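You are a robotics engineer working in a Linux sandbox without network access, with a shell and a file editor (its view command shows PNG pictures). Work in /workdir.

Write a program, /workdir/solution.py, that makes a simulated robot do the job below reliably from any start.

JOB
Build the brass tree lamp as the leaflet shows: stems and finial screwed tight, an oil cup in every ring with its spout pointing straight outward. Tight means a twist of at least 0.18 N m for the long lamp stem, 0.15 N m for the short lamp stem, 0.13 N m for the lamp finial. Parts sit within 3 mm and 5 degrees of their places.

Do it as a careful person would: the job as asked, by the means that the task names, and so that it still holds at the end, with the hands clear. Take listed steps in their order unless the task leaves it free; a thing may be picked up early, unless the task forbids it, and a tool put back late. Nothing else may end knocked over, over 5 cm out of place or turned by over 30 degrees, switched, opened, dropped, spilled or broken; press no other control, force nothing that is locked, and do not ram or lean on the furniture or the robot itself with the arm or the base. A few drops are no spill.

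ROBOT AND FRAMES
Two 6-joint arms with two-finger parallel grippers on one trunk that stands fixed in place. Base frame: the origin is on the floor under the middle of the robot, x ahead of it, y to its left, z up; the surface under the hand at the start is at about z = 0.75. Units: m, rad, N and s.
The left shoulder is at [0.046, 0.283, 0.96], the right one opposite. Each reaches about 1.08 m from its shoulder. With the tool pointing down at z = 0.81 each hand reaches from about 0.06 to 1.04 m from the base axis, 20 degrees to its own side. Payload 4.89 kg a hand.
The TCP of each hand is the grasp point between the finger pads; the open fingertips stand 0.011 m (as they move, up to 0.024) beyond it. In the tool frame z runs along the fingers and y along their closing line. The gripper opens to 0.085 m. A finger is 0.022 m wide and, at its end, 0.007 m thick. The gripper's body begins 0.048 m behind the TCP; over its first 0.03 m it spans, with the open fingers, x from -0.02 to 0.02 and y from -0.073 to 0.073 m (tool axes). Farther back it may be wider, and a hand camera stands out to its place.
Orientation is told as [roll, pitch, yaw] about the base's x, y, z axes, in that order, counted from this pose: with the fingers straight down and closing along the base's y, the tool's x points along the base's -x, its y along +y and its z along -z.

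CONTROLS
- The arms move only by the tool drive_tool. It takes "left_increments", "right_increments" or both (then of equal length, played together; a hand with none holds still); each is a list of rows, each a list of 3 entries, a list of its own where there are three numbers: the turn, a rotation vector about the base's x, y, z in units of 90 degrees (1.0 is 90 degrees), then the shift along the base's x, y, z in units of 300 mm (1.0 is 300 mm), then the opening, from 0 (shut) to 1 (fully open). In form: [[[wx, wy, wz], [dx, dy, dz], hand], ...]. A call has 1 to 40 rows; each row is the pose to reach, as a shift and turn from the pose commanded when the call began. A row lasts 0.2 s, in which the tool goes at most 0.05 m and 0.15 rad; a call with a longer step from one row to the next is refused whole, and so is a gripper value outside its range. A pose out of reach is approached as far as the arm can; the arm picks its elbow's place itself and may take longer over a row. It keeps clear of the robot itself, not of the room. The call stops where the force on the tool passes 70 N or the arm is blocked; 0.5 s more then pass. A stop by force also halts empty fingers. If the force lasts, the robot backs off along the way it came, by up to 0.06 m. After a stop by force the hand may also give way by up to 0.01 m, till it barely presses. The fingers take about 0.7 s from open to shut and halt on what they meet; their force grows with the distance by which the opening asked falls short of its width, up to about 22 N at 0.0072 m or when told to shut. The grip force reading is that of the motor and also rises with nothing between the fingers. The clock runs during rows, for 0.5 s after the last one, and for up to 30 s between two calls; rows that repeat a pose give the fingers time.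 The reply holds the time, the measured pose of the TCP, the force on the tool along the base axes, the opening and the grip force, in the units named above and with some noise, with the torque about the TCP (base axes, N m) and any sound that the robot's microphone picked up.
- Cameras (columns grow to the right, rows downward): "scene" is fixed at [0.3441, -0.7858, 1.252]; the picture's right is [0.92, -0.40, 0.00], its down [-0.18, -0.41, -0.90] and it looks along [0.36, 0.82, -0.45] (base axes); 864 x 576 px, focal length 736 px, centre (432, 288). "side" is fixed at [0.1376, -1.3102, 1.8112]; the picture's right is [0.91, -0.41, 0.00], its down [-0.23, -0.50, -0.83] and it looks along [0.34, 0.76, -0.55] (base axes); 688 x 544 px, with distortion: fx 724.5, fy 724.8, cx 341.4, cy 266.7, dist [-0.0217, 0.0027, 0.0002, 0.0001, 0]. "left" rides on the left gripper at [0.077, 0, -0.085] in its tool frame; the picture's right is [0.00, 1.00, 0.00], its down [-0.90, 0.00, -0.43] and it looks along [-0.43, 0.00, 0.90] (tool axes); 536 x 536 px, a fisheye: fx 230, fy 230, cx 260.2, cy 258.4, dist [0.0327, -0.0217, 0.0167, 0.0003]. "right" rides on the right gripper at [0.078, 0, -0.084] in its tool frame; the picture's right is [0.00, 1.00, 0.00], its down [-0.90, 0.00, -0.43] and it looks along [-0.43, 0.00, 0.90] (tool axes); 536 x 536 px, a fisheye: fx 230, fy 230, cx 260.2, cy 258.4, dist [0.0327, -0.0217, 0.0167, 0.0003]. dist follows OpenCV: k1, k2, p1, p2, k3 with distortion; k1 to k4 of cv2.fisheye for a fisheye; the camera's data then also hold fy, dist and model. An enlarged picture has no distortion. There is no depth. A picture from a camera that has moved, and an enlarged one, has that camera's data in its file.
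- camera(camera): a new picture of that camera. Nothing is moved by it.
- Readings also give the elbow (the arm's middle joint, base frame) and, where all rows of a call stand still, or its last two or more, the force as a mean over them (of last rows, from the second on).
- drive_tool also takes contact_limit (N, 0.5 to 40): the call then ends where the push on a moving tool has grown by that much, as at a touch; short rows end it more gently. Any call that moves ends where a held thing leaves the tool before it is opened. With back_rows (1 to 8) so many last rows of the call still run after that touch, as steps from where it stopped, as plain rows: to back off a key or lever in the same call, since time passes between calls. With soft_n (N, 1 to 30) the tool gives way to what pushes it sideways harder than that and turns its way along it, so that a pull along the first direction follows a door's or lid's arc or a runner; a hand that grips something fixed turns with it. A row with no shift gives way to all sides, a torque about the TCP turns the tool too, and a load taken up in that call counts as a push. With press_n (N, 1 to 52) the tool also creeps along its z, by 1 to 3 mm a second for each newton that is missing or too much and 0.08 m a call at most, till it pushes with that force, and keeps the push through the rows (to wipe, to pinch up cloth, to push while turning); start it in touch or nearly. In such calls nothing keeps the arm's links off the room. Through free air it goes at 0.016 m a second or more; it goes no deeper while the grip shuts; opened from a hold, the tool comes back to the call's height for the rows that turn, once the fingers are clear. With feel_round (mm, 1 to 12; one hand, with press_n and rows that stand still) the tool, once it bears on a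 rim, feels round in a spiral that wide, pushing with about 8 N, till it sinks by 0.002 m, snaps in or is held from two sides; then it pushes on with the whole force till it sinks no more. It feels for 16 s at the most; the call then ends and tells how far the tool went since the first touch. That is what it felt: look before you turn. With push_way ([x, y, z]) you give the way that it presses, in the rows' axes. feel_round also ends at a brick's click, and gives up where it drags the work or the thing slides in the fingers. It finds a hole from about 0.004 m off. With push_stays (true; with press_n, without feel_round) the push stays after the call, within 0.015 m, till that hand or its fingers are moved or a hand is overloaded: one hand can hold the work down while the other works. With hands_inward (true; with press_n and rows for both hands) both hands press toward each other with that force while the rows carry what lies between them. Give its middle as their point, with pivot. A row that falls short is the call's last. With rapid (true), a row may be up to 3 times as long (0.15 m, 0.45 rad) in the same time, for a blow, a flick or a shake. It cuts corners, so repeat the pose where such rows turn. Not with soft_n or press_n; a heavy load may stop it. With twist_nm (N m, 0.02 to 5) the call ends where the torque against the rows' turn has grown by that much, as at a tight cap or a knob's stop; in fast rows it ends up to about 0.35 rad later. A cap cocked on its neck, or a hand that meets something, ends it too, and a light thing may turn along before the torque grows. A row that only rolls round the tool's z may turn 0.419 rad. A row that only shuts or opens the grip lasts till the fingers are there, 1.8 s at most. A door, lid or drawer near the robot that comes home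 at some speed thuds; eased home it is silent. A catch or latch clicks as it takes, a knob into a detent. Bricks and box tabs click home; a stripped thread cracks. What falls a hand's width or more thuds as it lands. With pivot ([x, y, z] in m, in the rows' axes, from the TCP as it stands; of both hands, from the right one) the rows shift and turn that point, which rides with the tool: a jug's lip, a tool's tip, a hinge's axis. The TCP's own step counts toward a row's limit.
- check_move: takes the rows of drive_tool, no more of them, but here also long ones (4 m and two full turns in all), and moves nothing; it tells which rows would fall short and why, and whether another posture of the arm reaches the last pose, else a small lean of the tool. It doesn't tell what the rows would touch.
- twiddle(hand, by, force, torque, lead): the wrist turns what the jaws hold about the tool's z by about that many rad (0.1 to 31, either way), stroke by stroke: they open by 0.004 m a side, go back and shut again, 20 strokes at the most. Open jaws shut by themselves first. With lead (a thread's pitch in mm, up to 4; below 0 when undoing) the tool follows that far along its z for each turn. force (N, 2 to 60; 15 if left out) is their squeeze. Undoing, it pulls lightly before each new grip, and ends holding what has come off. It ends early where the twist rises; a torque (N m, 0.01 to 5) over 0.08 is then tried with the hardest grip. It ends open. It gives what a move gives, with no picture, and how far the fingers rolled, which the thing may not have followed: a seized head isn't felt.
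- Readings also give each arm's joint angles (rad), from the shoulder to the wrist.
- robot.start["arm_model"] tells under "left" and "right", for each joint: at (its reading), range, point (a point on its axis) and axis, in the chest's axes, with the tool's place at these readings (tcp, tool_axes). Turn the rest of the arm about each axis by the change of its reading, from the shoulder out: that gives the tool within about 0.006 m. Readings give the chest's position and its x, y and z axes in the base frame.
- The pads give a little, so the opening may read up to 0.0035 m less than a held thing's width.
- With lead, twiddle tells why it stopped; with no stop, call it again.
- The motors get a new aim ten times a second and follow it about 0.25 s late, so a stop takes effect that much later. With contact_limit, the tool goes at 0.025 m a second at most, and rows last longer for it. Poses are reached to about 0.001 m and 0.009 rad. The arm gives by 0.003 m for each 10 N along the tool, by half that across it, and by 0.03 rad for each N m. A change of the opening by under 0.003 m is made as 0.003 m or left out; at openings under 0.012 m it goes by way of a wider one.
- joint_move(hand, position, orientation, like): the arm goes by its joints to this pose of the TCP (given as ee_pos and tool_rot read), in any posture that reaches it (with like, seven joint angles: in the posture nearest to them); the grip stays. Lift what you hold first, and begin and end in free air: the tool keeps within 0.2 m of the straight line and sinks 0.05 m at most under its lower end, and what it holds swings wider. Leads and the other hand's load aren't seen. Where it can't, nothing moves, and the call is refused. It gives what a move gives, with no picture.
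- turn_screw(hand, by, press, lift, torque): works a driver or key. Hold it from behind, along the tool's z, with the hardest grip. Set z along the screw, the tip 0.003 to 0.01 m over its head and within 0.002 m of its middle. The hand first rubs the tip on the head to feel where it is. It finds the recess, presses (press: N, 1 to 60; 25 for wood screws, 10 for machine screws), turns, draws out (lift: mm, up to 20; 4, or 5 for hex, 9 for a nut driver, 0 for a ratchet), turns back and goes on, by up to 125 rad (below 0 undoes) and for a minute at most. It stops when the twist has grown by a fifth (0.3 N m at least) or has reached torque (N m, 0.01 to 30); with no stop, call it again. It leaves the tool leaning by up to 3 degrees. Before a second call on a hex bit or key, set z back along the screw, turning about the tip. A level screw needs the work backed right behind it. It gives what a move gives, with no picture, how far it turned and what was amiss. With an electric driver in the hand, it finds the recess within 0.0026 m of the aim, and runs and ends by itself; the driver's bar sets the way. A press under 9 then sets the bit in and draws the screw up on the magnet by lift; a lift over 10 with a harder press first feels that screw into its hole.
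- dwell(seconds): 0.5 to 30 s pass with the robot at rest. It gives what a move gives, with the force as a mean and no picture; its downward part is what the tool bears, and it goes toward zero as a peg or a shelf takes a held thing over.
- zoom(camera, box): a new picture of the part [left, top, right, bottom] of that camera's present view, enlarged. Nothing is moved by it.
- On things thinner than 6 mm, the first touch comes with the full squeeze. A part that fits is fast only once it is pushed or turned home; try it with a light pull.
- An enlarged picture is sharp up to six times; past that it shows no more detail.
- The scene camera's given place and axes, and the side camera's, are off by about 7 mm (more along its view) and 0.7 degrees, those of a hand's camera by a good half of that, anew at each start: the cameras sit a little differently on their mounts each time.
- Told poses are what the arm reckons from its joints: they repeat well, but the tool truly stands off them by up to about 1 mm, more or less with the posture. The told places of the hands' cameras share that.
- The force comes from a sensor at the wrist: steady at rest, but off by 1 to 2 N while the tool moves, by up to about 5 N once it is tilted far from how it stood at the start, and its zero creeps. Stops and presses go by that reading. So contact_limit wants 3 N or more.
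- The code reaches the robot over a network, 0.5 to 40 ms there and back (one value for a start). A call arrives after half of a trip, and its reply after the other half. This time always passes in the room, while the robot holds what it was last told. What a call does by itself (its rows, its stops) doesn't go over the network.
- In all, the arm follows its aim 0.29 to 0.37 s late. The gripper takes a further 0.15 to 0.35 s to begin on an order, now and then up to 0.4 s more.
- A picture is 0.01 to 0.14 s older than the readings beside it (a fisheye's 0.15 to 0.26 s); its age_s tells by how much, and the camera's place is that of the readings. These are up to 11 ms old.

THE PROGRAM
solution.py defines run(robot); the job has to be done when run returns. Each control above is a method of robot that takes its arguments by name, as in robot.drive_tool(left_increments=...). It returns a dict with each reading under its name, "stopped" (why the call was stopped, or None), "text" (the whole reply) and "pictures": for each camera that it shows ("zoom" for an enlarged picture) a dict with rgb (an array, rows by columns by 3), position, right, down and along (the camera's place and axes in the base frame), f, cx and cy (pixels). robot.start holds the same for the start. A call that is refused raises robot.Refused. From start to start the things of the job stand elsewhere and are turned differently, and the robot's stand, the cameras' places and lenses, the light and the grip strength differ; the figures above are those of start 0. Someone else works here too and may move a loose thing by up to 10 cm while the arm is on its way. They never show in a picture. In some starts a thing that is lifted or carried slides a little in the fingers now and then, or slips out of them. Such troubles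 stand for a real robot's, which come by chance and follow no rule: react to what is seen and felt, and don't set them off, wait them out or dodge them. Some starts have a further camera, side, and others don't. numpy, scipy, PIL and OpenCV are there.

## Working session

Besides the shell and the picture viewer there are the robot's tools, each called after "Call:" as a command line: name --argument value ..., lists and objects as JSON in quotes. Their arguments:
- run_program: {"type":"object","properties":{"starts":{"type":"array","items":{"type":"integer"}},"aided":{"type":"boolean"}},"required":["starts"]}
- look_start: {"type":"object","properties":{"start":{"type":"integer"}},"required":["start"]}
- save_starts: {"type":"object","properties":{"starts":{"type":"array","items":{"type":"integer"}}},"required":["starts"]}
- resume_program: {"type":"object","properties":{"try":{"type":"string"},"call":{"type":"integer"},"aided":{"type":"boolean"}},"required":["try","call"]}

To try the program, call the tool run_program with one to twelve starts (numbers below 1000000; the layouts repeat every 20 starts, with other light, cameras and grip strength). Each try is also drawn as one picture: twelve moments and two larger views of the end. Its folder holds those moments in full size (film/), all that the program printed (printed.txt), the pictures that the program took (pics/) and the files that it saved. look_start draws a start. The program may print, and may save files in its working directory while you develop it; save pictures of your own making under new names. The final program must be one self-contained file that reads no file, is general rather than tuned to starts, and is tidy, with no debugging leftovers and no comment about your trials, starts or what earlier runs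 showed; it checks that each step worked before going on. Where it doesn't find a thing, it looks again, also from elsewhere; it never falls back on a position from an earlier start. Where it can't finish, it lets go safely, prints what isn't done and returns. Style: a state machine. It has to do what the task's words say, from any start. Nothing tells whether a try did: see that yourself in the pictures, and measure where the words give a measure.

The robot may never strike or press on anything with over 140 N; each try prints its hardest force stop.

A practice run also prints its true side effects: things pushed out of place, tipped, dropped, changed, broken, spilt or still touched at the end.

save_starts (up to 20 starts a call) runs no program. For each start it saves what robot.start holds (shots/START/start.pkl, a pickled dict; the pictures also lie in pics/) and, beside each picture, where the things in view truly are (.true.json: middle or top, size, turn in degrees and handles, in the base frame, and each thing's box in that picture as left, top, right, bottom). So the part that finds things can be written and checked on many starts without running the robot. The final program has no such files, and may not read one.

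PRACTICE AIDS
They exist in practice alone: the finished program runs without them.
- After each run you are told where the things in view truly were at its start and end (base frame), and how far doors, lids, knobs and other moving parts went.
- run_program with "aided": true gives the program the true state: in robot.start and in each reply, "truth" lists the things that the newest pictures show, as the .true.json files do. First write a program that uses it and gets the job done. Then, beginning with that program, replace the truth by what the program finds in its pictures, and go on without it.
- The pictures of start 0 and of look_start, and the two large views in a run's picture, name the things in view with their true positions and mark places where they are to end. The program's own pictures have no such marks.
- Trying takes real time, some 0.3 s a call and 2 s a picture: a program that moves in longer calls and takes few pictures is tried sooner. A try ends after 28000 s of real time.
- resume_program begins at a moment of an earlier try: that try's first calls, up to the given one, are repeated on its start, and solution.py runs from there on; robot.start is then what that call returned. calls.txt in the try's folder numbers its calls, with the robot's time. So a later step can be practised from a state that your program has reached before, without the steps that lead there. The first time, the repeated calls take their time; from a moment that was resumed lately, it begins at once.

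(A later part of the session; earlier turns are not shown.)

```bash
cd /workdir && cat src/25_calibrate.py src/27_find.py src/28_stray.py
```

```text
def calibrate(pictures, foot):
    """Finds the camera's true mount, and the foot, from pictures of the foot taken from all round."""
    marks = np.array([(0, 0, 5 * MM), (0, 0, FOOT.shoulder)])
    seen = []
    for picture in pictures:
        sight = unit(foot.middle - picture.camera.p)
        depths = [foot.pose.shifted(step) for step in lattice([sight], 30 * MM, 5 * MM)]
        body = search([picture], foot, depths, lattice(picture.camera.R.T[:2], 27 * MM, 1.5 * MM), 1.2 * MM)
        body = refine([picture], body, [0.01, 0.01, 0.01, 0, 0, 0])
        if agreement([picture], body) > 0.5:
            seen.append((picture, picture.project(body.pose(marks))))
    if len(seen) < 4:
        raise Trouble('the foot was not seen well enough to calibrate the camera')
    spread = np.array([6 * MM] * 3 + [0.01] * 3 + [0.02] * 3)

    def arrange(x):
        return [foot.at(foot.pose.shifted(x[6:]))], TOLD_MOUNT @ Pose(rot(x[3:6]), x[:3])

    def misses(x):
        (body,), mount = arrange(x)
        return np.concatenate([x / spread] + [(p.project(body.pose(marks), p.tool @ mount) - pixels).ravel()
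                                              for p, pixels in seen])

    rough = least_squares(misses, np.zeros(9), x_scale=spread, loss='soft_l1').x
    pictures = [picture for picture, _ in seen]
    (foot,), mount = arrange(rough + adjust(pictures, lambda x: arrange(rough + x), spread, REACHES))
    for picture in pictures:
        picture.camera = picture.tool @ mount
    if agreement(pictures, foot) < 0.4:
        raise Trouble('the pictures of the foot do not agree')
    return mount, foot


# ---------------------------------------------------------------- finding things on the table

CELL = 2 * MM
BELIEVABLE, CONVINCING = 0.58, 0.68


def disc(radius):
    return cv2.getStructuringElement(cv2.MORPH_ELLIPSE, (2 * round(radius / CELL) + 1,) * 2)


@functools.cache
def templates(shape, rest):
    """For each turn of a resting shape: its pose, and a filter that answers to its outline from above."""
    count = max(1, math.ceil(rest.period * shape.radius / (7 * MM)))
    half = math.ceil((np.linalg.norm(rest.pose(shape.vertices)[:, :2], axis=1).max() + 10 * MM) / CELL)
    result = []
    for k in range(count):
        pose = upright(np.zeros(3), k * rest.period / count) @ rest.pose
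        corners = (pose(shape.vertices)[:, :2] / CELL + half + 0.5) * 4 - 0.5
        fine = fill(np.zeros((8 * half + 4,) * 2, np.float32), corners[shape.triangles])
        inside = cv2.resize(fine, None, fx=0.25, fy=0.25, interpolation=cv2.INTER_AREA)
        around = cv2.dilate(inside, disc(8 * MM)) - inside
        result.append((pose, inside / inside.sum() - around / around.sum()))
    return result


class Plan:
    """Pictures laid over a level grid between two corners, leaving out what the screens hide."""

    def __init__(self, pictures, low, high, level, screens=()):
        self.pictures, self.screens, self.low, self.level = pictures, list(screens), np.array(low[:2]), level
        x, y = np.meshgrid(*[np.arange(a, b, CELL) for a, b in zip(low[:2], high[:2])])
        self.points = np.dstack([x, y, np.full(x.shape, level)])
        self.brass, self.taken, self.open = {}, np.zeros(x.shape, np.uint8), []
        for picture in pictures:
            covered = picture.silhouette(self.screens + picture.blockers)
            self.open.append(1 - cv2.dilate(covered, np.ones((5, 5))).astype(np.float32))

    def layer(self, height, image_of):
        """The mean of the pictures' values in each cell at this height, and how many see the cell."""
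        total, seen = np.zeros((2, *self.points.shape[:2]), np.float32)
        for picture, visible in zip(self.pictures, self.open):
            pixels = picture.project(self.points + height * Z).clip(-9, 9999).astype(np.float32)
            total += cv2.remap(image_of(picture) * visible, pixels, None, cv2.INTER_LINEAR)
            seen += cv2.remap(visible, pixels, None, cv2.INTER_LINEAR)
        return total / np.maximum(seen, 0.5), seen

    def cells(self, points):
        """Rows and columns of the cells under these points."""
        cell = np.round((points[..., :2] - self.low) / CELL).astype(int)
        return cell[..., 1].clip(0, self.points.shape[0] - 1), cell[..., 0].clip(0, self.points.shape[1] - 1)

    def candidates(self, shape, rest, most):
        """The likeliest places of a shape resting this way."""
        if rest.height not in self.brass:
            self.brass[rest.height] = self.layer(rest.height, lambda picture: picture.brass)[0]
        brass = self.brass[rest.height] * (1 - self.taken)
        turns = templates(shape, rest)
        answers = np.array([cv2.filter2D(brass, -1, kernel, borderType=cv2.BORDER_CONSTANT) for _, kernel in turns])
        best = answers.max(0)
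        rows, columns = np.nonzero((best > 0.33) & (best == cv2.dilate(best, disc(14 * MM))))
        for k in np.argsort(-best[rows, columns])[:most]:
            pose = turns[np.argmax(answers[:, rows[k], columns[k]])][0]
            yield Body(shape, pose.shifted(self.points[rows[k], columns[k]]))

    def views_of(self, body):
        """The pictures that show the body best."""
        def worth(k):
            picture = self.pictures[k]
            pixels = picture.project(body.skin[::20])[None].clip(-9, 9999).astype(np.float32)
            shown = cv2.remap(self.open[k], pixels, None, cv2.INTER_LINEAR).mean()
            return shown ** 3 * picture.pixels_per_metre(body.middle) * (shown > 0.4)
        return [self.pictures[k] for k in sorted(range(len(self.pictures)), key=worth)[::-1][:3] if worth(k)]

    def find(self, wanted, least):
        """Bodies for as many of the wanted shapes as the pictures bear out. Large ones are sought first."""
        found = []
        for group in (TIERS, [CUP], SPINDLES):
            trials = []
            for shape in (s for s in group if wanted[s] > 0):
                for rest in shape.rests:
                    for body in self.candidates(shape, rest, wanted[shape] + len(group)):
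                        views, others = self.views_of(body), self.screens + found
                        body = fit_resting(views, body, others)
                        trials.append((merit(views, body, others), body))
            for worth, body in sorted(trials, key=lambda trial: -trial[0]):
                if worth > least and sum(b.shape is body.shape for b in found) < wanted[body.shape]:
                    if self.taken[self.cells(body.skin)].mean() < 0.25:
                        self.taken[self.cells(body.skin)] = 1
                        self.taken = cv2.morphologyEx(self.taken, cv2.MORPH_CLOSE, disc(CELL))
                        found.append(body)
        return found


def fit_resting(pictures, body, others, reach=3 * MM):
    """The body at its best pose on its support, within about this reach of where it is."""
    turns = [0] if body.shape not in TIERS and body.pose.tilt < 20 * DEG else np.arange(-2, 3)
    poses = [body.pose.turned(Z * k * reach / 2 / body.shape.radius, body.pose.p) for k in turns]
    body = search(pictures, body, poses, lattice([X, Y], reach, 1 * MM), 1 * MM, others)
    if body.shape is CUP:
        body = find_spout(pictures, refine(pictures, body, [3 * MM, 3 * MM, 0, 0, 0, 0], others, REACHES[1:4]), others)
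    return refine(pictures, body, [3 * MM, 3 * MM, 0, 0, 0, 0.1], others, about=body.pose.p)


def find_spout(pictures, cup, others):
    poses = [cup.pose.turned(cup.pose.axis * turn) for turn in np.arange(0, 360, 6) * DEG]
    return search(pictures, cup, poses, np.zeros((1, 3)), 0.7 * MM, others)


def find_arms(pictures, tier, span, others):
    """The turn about its own axis, up to span either way, with which a tier matches the pictures best."""
    turns, shifts = lattice([1], span, 0.7 * MM / tier.shape.reach), lattice([X, Y], 1 * MM, 0.5 * MM)
    return max(turns, key=lambda turn: slide(pictures, tier.at(tier.pose.turned(tier.pose.axis * turn)), shifts, 0.7 * MM, others).max())


class Specks:
    def __init__(self, skin):
        self.skin = skin


def find_specks(plan, mat):
    """The pegs and whatever else is on the mat but isn't among the plan's screens."""
    busy, seen = plan.layer(4 * MM, lambda p: np.sqrt(sum((slope ** 2).sum(2) for slope in p.slopes)))
    inside = within(plan.points, mat).astype(np.uint8)
    for body in plan.screens:
        inside[plan.cells(body.skin)] = 0
    return Specks(plan.points[(busy > 7) & (seen > 0.9) & (cv2.erode(inside, disc(10 * MM)) > 0)] + 6 * MM * Z)


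def within(points, box, margin=0.0):
    return ((points[..., :2] > box[0] + margin) & (points[..., :2] < box[1] - margin)).all(-1)


def find_mat(plan):
    """The near right and far left corners of the mat: the box in which most of what is seen has its colour."""
    def best_run(votes):
        total = np.cumsum(np.r_[0, votes])
        end = np.argmax(total - np.minimum.accumulate(total))
        return slice(np.argmin(total[:end + 1]), end)

    mat, seen = plan.layer(0, lambda picture: picture.mat)
    votes, rows = np.where(seen > 0.5, mat - 0.5, -0.01), slice(None)
    for _ in range(3):
        columns = best_run(votes[rows].sum(0))
        rows = best_run(votes[:, columns].sum(1))
    if min(rows.stop - rows.start, columns.stop - columns.start) * CELL < 0.2:
        raise Trouble('the mat was not seen')
    return plan.points[[rows.start, rows.stop - 1], [columns.start, columns.stop - 1], :2]


def find_leaflet(plan):
    """The leaflet: where its lower part is paper and the strip around that isn't."""
    width, up = LEAFLET_SIZE[0] * MM / 2, unit(np.insert(LEAFLET_TOP, 1, 0))
    rim = [(side, height) for side in (-1, 1) for height in (0.01, 0.03, 0.06, 0.09)]
    inside, outside = (np.array([Y * y + up * gap for y in np.linspace(-0.9, 0.9, 9) * width] +
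                                [Y * side * (width - gap) + up * height for side, height in rim])
                       for gap in (0.014, -0.014))
    places, best = plan.points[::4, ::4].reshape(-1, 3), (0.3, None)
    papers = [cv2.blur(picture.paper.astype(np.float32), (9, 9)) for picture in plan.pictures]
    for yaw in np.arange(-45, 46, 3) * DEG:
        points = places[:, None] + np.concatenate([inside, outside]) @ rot(Z * yaw).T
        total, seen = 0, 0
        for picture, paper in zip(plan.pictures, papers):
            pixels = picture.project(points).clip(-9, 9999).astype(np.float32)
            total, seen = total + cv2.remap(paper, pixels, None, cv2.INTER_LINEAR), seen + picture.holds(pixels, 0)
        paper_in, paper_out = np.split(total / np.maximum(seen, 1), 2, axis=1)
        scores = (paper_in * (1 - paper_out)).mean(1)
        if scores.max() > best[0]:
            best = scores.max(), upright(places[np.argmax(scores)], yaw)
    if best[1] is None:
        raise Trouble('the leaflet was not seen')
    return fit_leaflet(plan.pictures, best[1])


def fit_leaflet(pictures, pose):
    reaches = np.array([10, 8, 6, 4, 3, 2]) * MM
    board = refine(pictures, Body(LEAFLET, pose), [0.01, 0.01, 0, 0, 0, 0.05], reaches=reaches, about=pose.p)
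    return Body(LEAFLET_WITH_STAND, board.pose)


def fit_held(picture, held, others):
    """A part in the fingers at its best pose. It may have turned, slid along the pads or swung between them."""
    if held.shape in TIERS:
        held = held.at(held.pose.turned(held.pose.axis * find_arms([picture], held, 20 * DEG, others)))
    tool, pinch = picture.tool, held.pose(Z * held.shape.hold.height)
    spread = [3 * MM, 0.3 * MM, 3 * MM, 1.5 * DEG, 6 * DEG, 3 * DEG]
    poses = [held.pose.turned(tool.R[:, 1] * turn, pinch) for turn in np.arange(-24, 25, 4) * DEG]
    slid = search([picture], held, poses, lattice([tool.R[:, 0], tool.axis], 9 * MM, 1 * MM), 0.8 * MM, others)
    held, slid = (refine([picture], body, spread, others, REACHES[1:], pinch, tool.R) for body in (held, slid))
    return slid if agreement([picture], slid, others) > agreement([picture], held, others) + 0.02 else held


def fit_seated(pictures, body, others):
    """A cup or spindle on the lamp at its best pose. A cup may point any way, a spindle may stand high."""
    if body.shape is CUP:
        body = find_spout(pictures, body, others)
    body = search(pictures, body, [body.pose], lattice([Z], 7 * MM, 0.5 * MM), 0.7 * MM, others)
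    spread = [1 * MM, 1 * MM, 1 * MM, 1 * DEG, 1 * DEG, 5 * DEG * (body.shape is CUP)]
    return refine(pictures, body, spread, others, REACHES[1:], body.pose.p)


# ---------------------------------------------------------------- finding a part that has fallen

class Stray:
    """The largest lump of brass that the known bodies don't account for, in pictures of a point from several sides."""
    WAYS = np.array([heading(k * math.pi / 8)[:2] for k in range(16)]).T

    def __init__(self, pictures, point, known, floor):
        self.pictures, self.known, self.floor, self.random = pictures, known, floor, np.random.default_rng(0)
        self.views, patches = [], []
        points = self.random.uniform((*(point[:2] - 0.16), floor(point) - 0.01), (*(point[:2] + 0.16), point[2] + 0.2), (600000, 3))
        votes = np.zeros(len(points))
        for picture in pictures:
            scale, brass, fingers = picture.pixels_per_metre(point), picture.brass > 0.55, picture.silhouette(picture.blockers)
            new = brass & (distance_to(picture.silhouette(known) | fingers) > 1.5 * MM * scale)
            patches.append(cv2.connectedComponents(cv2.erode(new.astype(np.uint8), np.ones((3, 3))))[1])
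            self.views.append([picture, scale, np.pad(distance_to(brass | fingers)[1:-1, 1:-1], 1)])
            pixels = picture.project(points)
            votes += (look_up(patches[-1], pixels) > 0) * picture.holds(pixels) - look_up(self.views[-1][2], pixels)
        points = points[votes > 1.5]
        self.seeds = points[max(cKDTree(points).query_ball_point(points, 15 * MM), key=len, default=[])]
        for view, picture, labels in zip(self.views, pictures, patches):
            hit = look_up(labels, picture.project(self.seeds))
            view.append((np.argwhere(np.isin(labels, hit[hit > 0]))[:, ::-1] @ self.WAYS).max(0, initial=-1e4))

    def misfit(self, clouds):
        """For each cloud of points: how far it lies off the brass or under the floor, and the lump outside of it."""
        squares = np.maximum(self.floor(clouds) - clouds[..., 2], 0).max(1) ** 2
        for picture, scale, off_brass, extent in self.views:
            pixels = picture.project(clouds).astype(np.float32)
            for misses in (look_up(off_brass, pixels), extent - (self.WAYS.T @ pixels.transpose(0, 2, 1)).max(2)):
                squares += ((misses / scale).clip(0, 12 * MM) ** 2).mean(1)
        return squares

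    def guesses(self, shape):
        """Distinct poses that match the shape to the lump, the best first; random ones are improved and thinned."""
        random, skin = self.random, shape.skin - shape.middle
        skin = np.concatenate([skin[np.unique(np.argmax(skin @ random.normal(size=(3, 200)), 0))][::2], random.choice(skin, 40)])

        def rated(turns, middles):
            return turns, middles, self.misfit(skin @ turns.transpose(0, 2, 1) + middles[:, None])

        turns = Rotation.from_quat(random.normal(size=(3000, 4))).as_matrix()
        offsets = np.einsum('nij,nj->ni', turns, random.choice(skin, len(turns)))
        turns, middles, misfits = rated(turns, random.choice(self.seeds, len(turns)) - offsets)
        for count, rounds, step in ((1500, 20, 8 * MM), (600, 40, 4 * MM), (250, 60, 2 * MM), (100, 60, 1 * MM)):
            turns, middles, misfits = (values[np.argsort(misfits)[:count]] for values in (turns, middles, misfits))
            for _ in range(rounds):
                shift, turn = random.normal(0, step, (2, count, 3)) * random.random((2, count, 1))
                trial = rated(rot(2 * turn / shape.radius) @ turns, middles + shift)
                better = trial[2] < misfits
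                turns[better], middles[better], misfits[better] = (values[better] for values in trial)
        poses = []
        for k in np.argsort(misfits):
            pose = Pose(turns[k], middles[k] - turns[k] @ shape.middle)
            if all(np.linalg.norm(pose.p - other.p) + angle_between(pose.axis, other.axis) * shape.radius > 8 * MM
                   for other in poses):
                poses.append(pose)
        return poses

    def fitted(self, body):
        spread = [3 * MM] * 3 + [0.15] * 3
        body = search(self.pictures, body, [body.pose], lattice([X, Y, Z], 3 * MM, 1 * MM), 1 * MM, self.known)
        body = refine(self.pictures, body, spread, self.known, np.array([3, 3, 2, 2, 1.5, 1]) * MM)
        if body.shape is CUP:
            body = find_spout(self.pictures, body, self.known)
        return refine(self.pictures, body, spread, self.known)

    def find(self, shapes):
        """The lump as a body of one of these shapes, or None."""
        if len(self.seeds) < 8:
            return None
        bodies = [self.fitted(Body(shape, pose)) for shape in shapes for pose in self.guesses(shape)[:6]]
        worths = [merit(self.pictures, body, self.known) for body in bodies]
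        return bodies[np.argmax(worths)] if max(worths, default=0) > CONVINCING else None


def look_up(image, pixels):
    """The image's values at these pixels, or at the nearest ones on its border."""
    u, v = (np.clip(pixels[..., k] + 0.5, 0, image.shape[1 - k] - 1).astype(np.int32) for k in (0, 1))
    return image.ravel().take(v * image.shape[1] + u)
```

```bash
cd /workdir && cat src/30_hand.py src/40_bench.py
```

```text
# ---------------------------------------------------------------- arms and hands

DOWN = np.diag([-1.0, 1.0, -1.0])
FULL_OPENING, PAD_WIDTH = 85.3 * MM, 22 * MM
TOLD_MOUNT = Pose(np.array([[0, 1, 0], [-0.90286, 0, -0.42993], [-0.42993, 0, 0.90286]]).T, (0.0769, 0, -0.0843))


def fingertip(opening):
    """How far the pads reach beyond the TCP."""
    return np.interp(opening / MM, [0, 30, 41, 51, 70, 85], [24, 23.7, 22.4, 21, 16.5, 11]) * MM


def gripper_boxes(opening):
    """The gripper as boxes in the tool frame: (box, low or high corner, axis)."""
    half, tip = opening / 2 / MM, fingertip(opening) / MM
    side = [[(-11, half, tip - 17), (11, half + 7, tip)],
            [(-11, half, tip - 43), (11, half + 11.5, tip - 14)],
            [(-19, half, tip - 61), (19, min(half + 38, 73), tip - 43)],
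            [(-20, 0, -100), (20, 73, min(tip - 61, -48))]]
    other = [[(x0, -y1, z0), (x1, -y0, z1)] for (x0, y0, z0), (x1, y1, z1) in side]
    rest = [[(-38, -38, -200), (38, 38, -88)], [(30, -15, -122), (98, 15, -76)], [(-55, -22, -122), (-30, 22, -78)]]
    return np.array(side + other + rest, float) * MM


def box_loft(low, high):
    (x0, y0, z0), (x1, y1, z1) = low / MM, high / MM
    return prism([(x0, y0), (x1, y0), (x1, y1), (x0, y1)], z0, z1)


def box_corners(boxes):
    return np.stack([boxes[:, [i, j, k], [0, 1, 2]] for i in (0, 1) for j in (0, 1) for k in (0, 1)], 1).reshape(-1, 3)


def box_distance(points, boxes):
    if not len(points):
        return 1.0
    outside = np.maximum(boxes[:, None, 0] - points, points - boxes[:, None, 1])
    return math.sqrt((np.maximum(outside, 0) ** 2).sum(2).min())


def segment_distance(points, a, b):
    share = np.clip((points - a) @ (b - a) / ((b - a) @ (b - a)), 0, 1)
    return np.linalg.norm(points - a - share[:, None] * (b - a), axis=1).min(initial=1.0)


class Arm:
    """Elbow-up kinematics of one arm, measured from the robot's own description of it."""

    def __init__(self, start, side):
        model = start['arm_model'][side]
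        points = np.array(model['point']) + start['chest position']
        across = np.array(model['axis'][1])
        flat = points - np.outer(points @ across, across)
        self.base = points[0]
        self.upper_arm, self.forearm = np.linalg.norm(flat[3] - flat[1]), np.linalg.norm(flat[4] - flat[3])
        self.offset, self.wrist = (points[6] - points[0]) @ across, np.linalg.norm(flat[6, :2] - flat[4, :2])
        self.tool = np.linalg.norm(points[5] - start['chest position'] - model['tcp'] + self.wrist * unit(
            np.cross(across, Z)))
        self.roll_limit = model['range'][6][1] - 0.06

    def wrist_frame(self, p, axis):
        """The wrist's place, the direction across the arm's plane, and the axis of the last joint but one."""
        wrist = p - self.tool * axis
        out = (wrist - self.base)[:2]
        forward = bearing(out) - math.asin(np.clip(self.offset / np.linalg.norm(out), -1, 1))
        across = heading(forward + math.pi / 2)
        return wrist, across, unit(np.cross(axis, across))

    def roll(self, pose):
        """The angle of the last joint."""
        ahead = self.wrist_frame(pose.p, pose.axis)[2]
        return math.atan2(np.cross(ahead, pose.R[:, 0]) @ pose.axis, -ahead @ pose.R[:, 0])

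    def posed(self, p, axis, roll):
        x = rot(-axis * roll) @ -self.wrist_frame(p, axis)[2]
        return Pose(np.column_stack([x, np.cross(axis, x), axis]), p)

    def slack(self, pose):
        """How much farther the arm could stretch; negative where the pose can't be had."""
        wrist, across, ahead = self.wrist_frame(pose.p, pose.axis)
        span = np.linalg.norm(wrist - self.wrist * ahead - self.offset * across - self.base)
        if abs(self.roll(pose)) > self.roll_limit or abs(pose.axis @ across) > 0.9 or span < 0.3:
            return -1.0
        return self.upper_arm + self.forearm - 0.006 - span

    def links(self, pose):
        """The wrist and forearm as capsules: two ends and a radius each."""
        wrist, across, ahead = self.wrist_frame(pose.p, pose.axis)
        knuckle = wrist - self.wrist * ahead
        line = knuckle - self.offset * across - self.base
        span = min(np.linalg.norm(line), self.upper_arm + self.forearm)
        bend = math.acos(min(1.0, (self.upper_arm ** 2 + span ** 2 - self.forearm ** 2) / (2 * self.upper_arm * span)))
        elbow = self.base + self.upper_arm * (rot(-across * bend) @ unit(line))
        return [(wrist + 0.09 * pose.axis, wrist - 0.03 * pose.axis, 0.046), (wrist, knuckle - 0.03 * ahead, 0.046),
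                (knuckle, self.base + line, 0.048), (self.base + line, elbow, 0.05)]

    def between(self, a, b, step, turn):
        """Poses from a (left out) to b, the last joint turning the way that its range allows."""
        roll_a, roll_b = self.roll(a), self.roll(b)
        lean = rotvec(swing(a.axis, b.axis))
        spin = abs(roll_b - roll_a) + np.linalg.norm(lean) + abs(wrap(bearing(b.p - self.base) - bearing(a.p - self.base)))
        count = int(max(np.linalg.norm(b.p - a.p) / step, spin / turn)) + 1
        return [self.posed(a.p + s * (b.p - a.p), rot(s * lean) @ a.axis, roll_a + s * (roll_b - roll_a))
                for s in np.arange(1, count + 1) / count]


class Hand:
    """One arm with its gripper and camera. Poses are in the frame in which the cameras place things."""

    def __init__(self, robot, side):
        self.robot, self.side, self.arm = robot, side, Arm(robot.start, side)
        self.reading, self.lens = robot.start, robot.start['pictures'][side]
        self.white = white_level(self.lens['rgb'])
        self.mount, self.offset, self.bias = TOLD_MOUNT, np.zeros(3), np.zeros(3)
        self.asked = FULL_OPENING
        self.load = None
        self.tool_of(self.lens)

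    def read(self, name):
        return np.array(self.reading[f'{self.side}_{name}'], float)

    @property
    def pose(self):
        R = Rotation.from_euler('xyz', self.read('tool_rot')).as_matrix() @ DOWN
        return Pose(R, self.read('ee_pos') + self.bias + self.offset)

    @property
    def opening(self):
        return float(self.read('opening'))

    @property
    def held(self):
        """The load where it is now; load itself is told in the tool's frame."""
        return self.load.at(self.pose @ self.load.pose)

    @property
    def gripping(self):
        return self.asked == 0 and self.opening > 4 * MM

    def tool_of(self, data):
        axes = Rotation.from_matrix(np.column_stack([data['right'], data['down'], data['along']])).as_matrix()
        tool = Pose(axes, data['position']) @ TOLD_MOUNT.inv()
        self.bias = tool.p - self.read('ee_pos')
        return tool.shifted(self.offset)

    def call(self, control, /, **arguments):
        try:
            self.reading = getattr(self.robot, control)(**arguments)
        except self.robot.Refused as refusal:
            raise Trouble(f'{control} was refused: {refusal}')
        return self.reading['stopped']

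    def follow(self, poses, **options):
        """Drives through the poses, one a row. Returns why it ended early, or None."""
        poses, grip = list(poses), self.asked / FULL_OPENING
        while poses:
            here, rows = self.pose, []
            while poses and len(rows) < 40 and np.linalg.norm(turn := rotvec(poses[0].R @ here.R.T)) < 2.9:
                last = poses.pop(0)
                rows.append([(turn / (math.pi / 2)).tolist(), ((last.p - here.p) / 0.3).tolist(), grip])
            if stopped := self.call('drive_tool', **{f'{self.side}_increments': rows}, **options):
                return stopped
            if np.linalg.norm(self.pose.p - last.p) > 6 * MM and 'press_n' not in options:
                return 'the arm fell short'
        return None

    def leg(self, a, b, step, turn=0.12):
        """Rows along the straight way from a to b, easing in at the start and out at the end."""
        poses = [a, *self.arm.between(a, b, step / 10, turn / 10)]
        way = np.cumsum([max(np.linalg.norm(q.p - p.p) / step, np.linalg.norm(rotvec(q.R @ p.R.T)) / turn)
                         for p, q in itertools.pairwise(poses)])
        marks = [0.0]
        while marks[-1] < way[-1]:
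            marks.append(marks[-1] + min(1.0, 0.3 * len(marks), max(0.2, (way[-1] - marks[-1]) / 2)))
        return [poses[1 + i] for i in np.searchsorted(way[:-1], marks[1:])]

    def move(self, *goals, step=0.04, **options):
        rows = [pose for a, b in itertools.pairwise([self.pose, *goals]) for pose in self.leg(a, b, step)]
        if stopped := self.follow(rows + [goals[-1]] * 2, **options):
            raise Trouble(f'the {self.side} hand was stopped: {stopped}')

    def settle(self, goal, **options):
        """Goes to a goal nearby and takes out what is left of the error."""
        for _ in range(3):
            self.move(goal, step=0.015, **options)
            if np.linalg.norm(self.pose.p - goal.p) < 0.25 * MM:
                break

    def feel_to(self, *legs, limit=4.0):
        """Goes along the legs, each a goal and a row's length, unless it touches something. Returns whether it did."""
        poses = [self.pose]
        for goal, step in legs:
            poses += self.arm.between(poses[-1], goal, step, 0.03)
        return bool(self.follow(poses[1:] + poses[-1:], contact_limit=limit))

    def set_opening(self, opening):
        self.asked = min(opening, FULL_OPENING)
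        self.follow([self.pose] * 4)

    def wait(self, seconds=0.5):
        self.call('dwell', seconds=seconds)

    def picture(self, centre, radius):
        """An enlarged picture of a ball of this radius round the centre."""
        sight = (self.pose @ self.mount).inv()(centre)
        aim = np.arctan2(sight[:2], sight[2]).clip(-0.8, 0.8)
        spread = np.arcsin(np.clip(radius / np.hypot(sight[:2], sight[2]), 0.05, 0.9))
        left, top, right, bottom = np.tan(np.clip([aim - spread, aim + spread], -0.92, 0.92)).ravel()
        corners = np.array([(left, top), (right, top), (right, bottom), (left, bottom)])
        angle = np.arctan(np.linalg.norm(corners, axis=1, keepdims=True))
        bent = angle * np.polyval([*self.lens['dist'][::-1], 1], angle ** 2)
        u, v = np.sort(self.lens['f'] * bent * unit(corners) + (self.lens['cx'], self.lens['cy']), axis=0).T
        box = np.array([u[1], v[1], u[2], v[2]]).clip(0, self.lens['rgb'].shape[0] - 1)
        data = self.robot.zoom(camera=self.side, box=box.round().astype(int).tolist())['pictures']['zoom']
        tool, self.white = self.tool_of(data), np.maximum(self.white, white_level(data['rgb']))
        fingers = Shape([box_loft(*box) for box in gripper_boxes(self.opening)[:8]], spacing=1.0)
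        return Picture(data, tool, self.mount, self.white, [Body(fingers, tool)])

    def eye_on(self, point, distance, side, slant, lean=0.0):
        """The tool pose that puts the camera on this side of the point, slanted so far from overhead."""
        R = rot(Z * (side + math.pi)) @ rot(-Y * lean) @ DOWN
        eye = point + distance * (math.sin(slant) * heading(side) + math.cos(slant) * Z)
        return Pose(R, eye - R @ self.mount.p)


# ---------------------------------------------------------------- the table, the lamp, and room to move

Step = collections.namedtuple('Step', 'shape level ring')
FOOT_STEP = Step(FOOT, -1, 0)
STEPS = [step for level, tier in enumerate(TIERS) for step in (
    Step(tier, level, 0), Step(SPINDLES[level], level, 0), *(Step(CUP, level, k) for k in range(tier.arms)))]
TABLE_HEIGHT, TRAVEL_GAP = 0.75, 15 * MM


def describe(step):
    return f'oil cup {step.ring + 1} of the {TIERS[step.level].name}' if step.shape is CUP else step.shape.name


class Lamp(dict):
    """The parts that are on the lamp, by their steps."""

    @property
    def foot(self):
        return self[FOOT_STEP]

    def tier(self, level):
        return self[Step(TIERS[level], level, 0)]

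    def carrier(self, level):
        """The foot or stem whose stud takes the tier and the spindle of this level."""
        return self[Step(SPINDLES[level - 1], level - 1, 0)] if level else self.foot

    def shoulder(self, level):
        return self.carrier(level).pose(Z * self.carrier(level).shape.shoulder)

    def stud_top(self, level):
        return self.carrier(level).pose(Z * self.carrier(level).shape.height)

    def place(self, step):
        """Where the part of this step belongs."""
        if step.shape is CUP:
            return self.tier(step.level).pose @ TIERS[step.level].seat(step.ring)
        if step.shape in SPINDLES:
            return upright(self.shoulder(step.level) + Z * HUB_HEIGHT)
        return upright(self.shoulder(step.level), step.shape.turn + (self.tier(0).pose.yaw if step.level else 0))

    def places(self, step):
        """The poses that do for this step, as the part looks the same in them."""
        place = self.place(step)
        count = step.shape.arms if step.shape in TIERS else 1
        return [place.turned(Z * k * 2 * math.pi / count) for k in range(count)]

    def holds(self, body, step):
        """Whether the body sits as the part of this step should, with something to spare."""
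        if body is None:
            return False
        place = self.place(step)
        aside, height = np.linalg.norm((body.pose.p - place.p)[:2]), abs((body.pose.p - place.p)[2])
        turn = 0 if step.shape in SPINDLES else min(abs(wrap(body.pose.yaw - pose.yaw)) for pose in self.places(step))
        return aside < 2.2 * MM and height < 2 * MM and body.pose.tilt < 3.5 * DEG and turn < 3.3 * DEG

    def finished(self):
        lamp = Lamp(self)
        for step in STEPS:
            lamp.setdefault(step, Body(step.shape, lamp.place(step)))
        return lamp

    def moved(self, shift, plays=np.zeros((len(TIERS), 3))):
        """The lamp shifted, and each tier with its cups moved on its stud by an x, y and turn of its own."""
        lamp = Lamp()
        for step, body in self.items():
            x, y, turn = plays[step.level] * (step.shape is CUP or step.shape in TIERS)
            lamp[step] = body.at(body.pose.turned(Z * turn, self.foot.pose.p).shifted(shift + x * X + y * Y))
        return lamp

    def frame(self):
        return [body for step, body in self.items() if step.shape is not CUP]

    def tiers(self):
        return [step for step in STEPS if step.shape in TIERS and step in self]

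    def aligned(self, pictures, steps, span, others):
        """The lamp with the tiers of these steps turned, by up to span, as the pictures show them."""
        plays = np.zeros((len(TIERS), 3))
        for step in steps:
            rest = [body for body in self.frame() if body is not self[step]] + others
            plays[step.level, 2] = find_arms(pictures, self[step], min(span, step.shape.period / 2), rest)
        return self.moved(np.zeros(3), plays)

    def fitted(self, pictures, others):
        """The lamp at its best pose nearby. Its cups are left out of the fit, as they may have shifted."""
        def arranged(x):
            return lamp.moved(x[:3], x[4:].reshape(-1, 3) + Z * x[3])

        cups = [body for step, body in self.items() if step.shape is CUP]
        lamp = self.aligned(pictures, self.tiers()[-1:], 5 * DEG, others + cups)
        spread = [3 * MM, 3 * MM, 1 * MM, 2 * DEG] + [0.3 * MM, 0.3 * MM, 0.5 * DEG] * len(TIERS)
        return arranged(adjust(pictures, lambda x: (arranged(x).frame(), None), spread, REACHES, others + cups))

    def sought(self, pictures, reach, others):
        """The lamp as the pictures show it within this reach of where it is, its tiers turned any way."""
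        lamp = self
        for span, step in ((reach, max(reach / 40, 1 * MM)), (3 * MM, 1 * MM)):
            shifts = lattice([X, Y], span, step)
            score = sum(slide(pictures, body, shifts, step, others) for body in lamp.frame() if body.shape not in TIERS)
            lamp = lamp.moved(shifts[np.argmax(score)])
        return lamp.aligned(pictures, lamp.tiers(), math.pi, others).fitted(pictures, others)

    def agreement(self, pictures, others):
        """How well the frame agrees with the pictures: as a whole, or its worst tier among those shown well."""
        scores, counts, tiers = [], [], []
        for body in self.frame():
            rest = [other for other in self.values() if other is not body] + others
            scores.append(agreement(pictures, body, rest))
            counts.append(sum(len(picture.visible_edges(body, rest)) for picture in pictures))
            tiers += scores[-1:] * (body.shape in TIERS and counts[-1] > 150)
        return min([np.dot(scores, counts) / max(sum(counts), 100), *tiers])


class Bench:
    """What is known to be on the table. unseen is the height to keep clear while things aren't found yet."""

    def __init__(self):
        self.level, self.unseen = TABLE_HEIGHT, 0.0
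        self.leaflet = self.mat = None
        self.lamp, self.loose = Lamp(), []
        self.specks, self.bare = (), np.zeros((0, 3))
        self.failed_grips, self.tried_spots, self.flaws = [], [], []

    def floor(self, points, margin=8 * MM):
        """The height of the mat, or of the table beside it, under these points. margin narrows the mat."""
        return self.level if self.mat is None else np.where(within(points, self.mat, margin), self.level, TABLE_HEIGHT)

    def fixtures(self):
        return [self.leaflet, *self.lamp.values()] if self.leaflet else []

    def others(self, body=None):
        return [b for b in self.fixtures() + self.loose if b is not body]

    def cloud(self, without=None):
        return point_tree(tuple(self.others(without)) + self.specks)

    def replace(self, old, new=None):
        self.loose = [body for body in self.loose if body is not old] + ([new] if new else [])
        return new

    def adopt_cups(self):
        """Counts as mounted the loose cups that sit well in a ring."""
        for step, body in itertools.product(STEPS, self.loose):
            if step.shape is body.shape is CUP and Step(TIERS[step.level], step.level, 0) in self.lamp:
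                if step not in self.lamp and self.lamp.holds(body, step):
                    self.lamp[step] = body
                    self.replace(body)

    def missing(self):
        return PARTS - collections.Counter(body.shape for body in self.others())

    def free_spots(self, without):
        """Bare places on the mat, and how far it is from each to the nearest thing as seen from above."""
        return self.bare, cKDTree(self.cloud(without).data[::3, :2]).query(self.bare[:, :2])[0]


@functools.lru_cache(8)
def point_tree(bodies):
    return cKDTree(np.concatenate([np.zeros((1, 3))] + [body.skin for body in bodies]), balanced_tree=False)


class Room:
    """How near a hand, its arm and its load would come to what is on the table."""

    def __init__(self, bench, arm, opening, load=None, without=None):
        self.bench, self.arm, self.load, self.floor = bench, arm, load, bench.level + bench.unseen
        self.cloud, self.boxes = bench.cloud(without), gripper_boxes(opening)
        self.coarse, self.corners = self.cloud.data[::15], box_corners(self.boxes)

    def near(self, pose, boxes):
        low, high = boxes[:, 0].min(0) - 2 * TRAVEL_GAP, boxes[:, 1].max(0) + 2 * TRAVEL_GAP
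        around = self.cloud.query_ball_point(pose((low + high) / 2), np.linalg.norm(high - low) / 2)
        local = pose.inv()(self.cloud.data[around])
        return box_distance(local[((local > low) & (local < high)).all(1)], boxes)

    def height(self, points):
        return (points[:, 2] - self.bench.floor(points, -8 * MM)).min() - self.bench.unseen

    def gap(self, pose):
        """The least distance, told up to twice the travel gap."""
        gaps = [2 * TRAVEL_GAP, self.height(pose(self.corners)), self.near(pose, self.boxes)]
        for a, b, radius in self.arm.links(pose):
            gaps.append(min(segment_distance(self.coarse, a, b), a[2] - self.floor, b[2] - self.floor) - radius - 0.01)
        if self.load:
            points = pose(self.load.skin[::len(self.load.skin) // 300 + 1])
            gaps += [self.height(points), self.cloud.query(points, distance_upper_bound=gaps[0])[0].min()]
        return min(gaps)

    def passes(self, a, b, needed):
        """Whether the straight way is within reach, with the gap that needed(pose) asks for all along."""
        poses, slack = self.arm.between(a, b, 12 * MM, 0.1), min(0.0, self.arm.slack(a) - 1 * MM)
        return all(self.arm.slack(pose) >= slack and self.gap(pose) >= needed(pose)
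                   for pose in poses[2::4] + poses[::4] + poses[1::2])

    def raised(self, pose, height):
        """The pose lifted to this height, and drawn toward the shoulder if the reach asks for that."""
        roll, p = self.arm.roll(pose), np.array([*pose.p[:2], max(height, pose.p[2])])
        for _ in range(30):
            lifted = self.arm.posed(p, pose.axis, roll)
            if self.arm.slack(lifted) >= min(0.01, self.arm.slack(pose)) - 1e-6:
                break
            p = p + 5 * MM * unit((self.arm.base - p) * [1, 1, 0])
        return lifted

    def retreat(self, pose, distance):
        """A pose clear of things: straight up, or back along the fingers where that has more room."""
        def room(goal):
            return min(self.gap(station) for station in self.arm.between(pose, goal, 6 * MM, 0.1)[1:])

        up, back = self.raised(pose, pose.p[2] + distance), pose.shifted(-pose.axis * distance)
        return back if room(up) < 1 * MM < room(back) and self.arm.slack(back) > 0 else up

    def route(self, start, goal, margin=TRAVEL_GAP):
        """The legs of a low, short and clear way to the goal, or None. Only near its ends may it be as tight as they are."""
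        ends = [(pose.p, min(self.gap(pose), margin) - 1.5 * MM) for pose in (start, goal)]
        if self.arm.slack(goal) < 0 or ends[1][1] < 0:
            return None

        def needed(pose):
            return min(margin, *(gap + 0.1 * np.linalg.norm(pose.p - p) for p, gap in ends))

        detours = [(0, 0.0, 0), *itertools.product(range(3), (0.04, 0.1, 0.2), range(0, 360, 60))]
        options = itertools.product(np.arange(0, 0.42, 0.03), detours)
        for rise, (which, size, way) in sorted(options, key=lambda option: option[0] + option[1][1]):
            height = min(start.p[2], goal.p[2]) + rise
            stations = [self.raised(start, height), self.raised(goal, height)]
            if which == 2:
                across = self.arm.between(*stations, 0.02, 0.1)
                stations.insert(1, across[len(across) // 2])
            k = (0, -1, 1)[which]
            stations[k] = self.arm.posed(stations[k].p + size * heading(way * DEG), stations[k].axis, self.arm.roll(stations[k]))
            if all(self.passes(a, b, needed) for a, b in itertools.pairwise([start, *stations, goal])):
                return stations + [goal]
        return None
```

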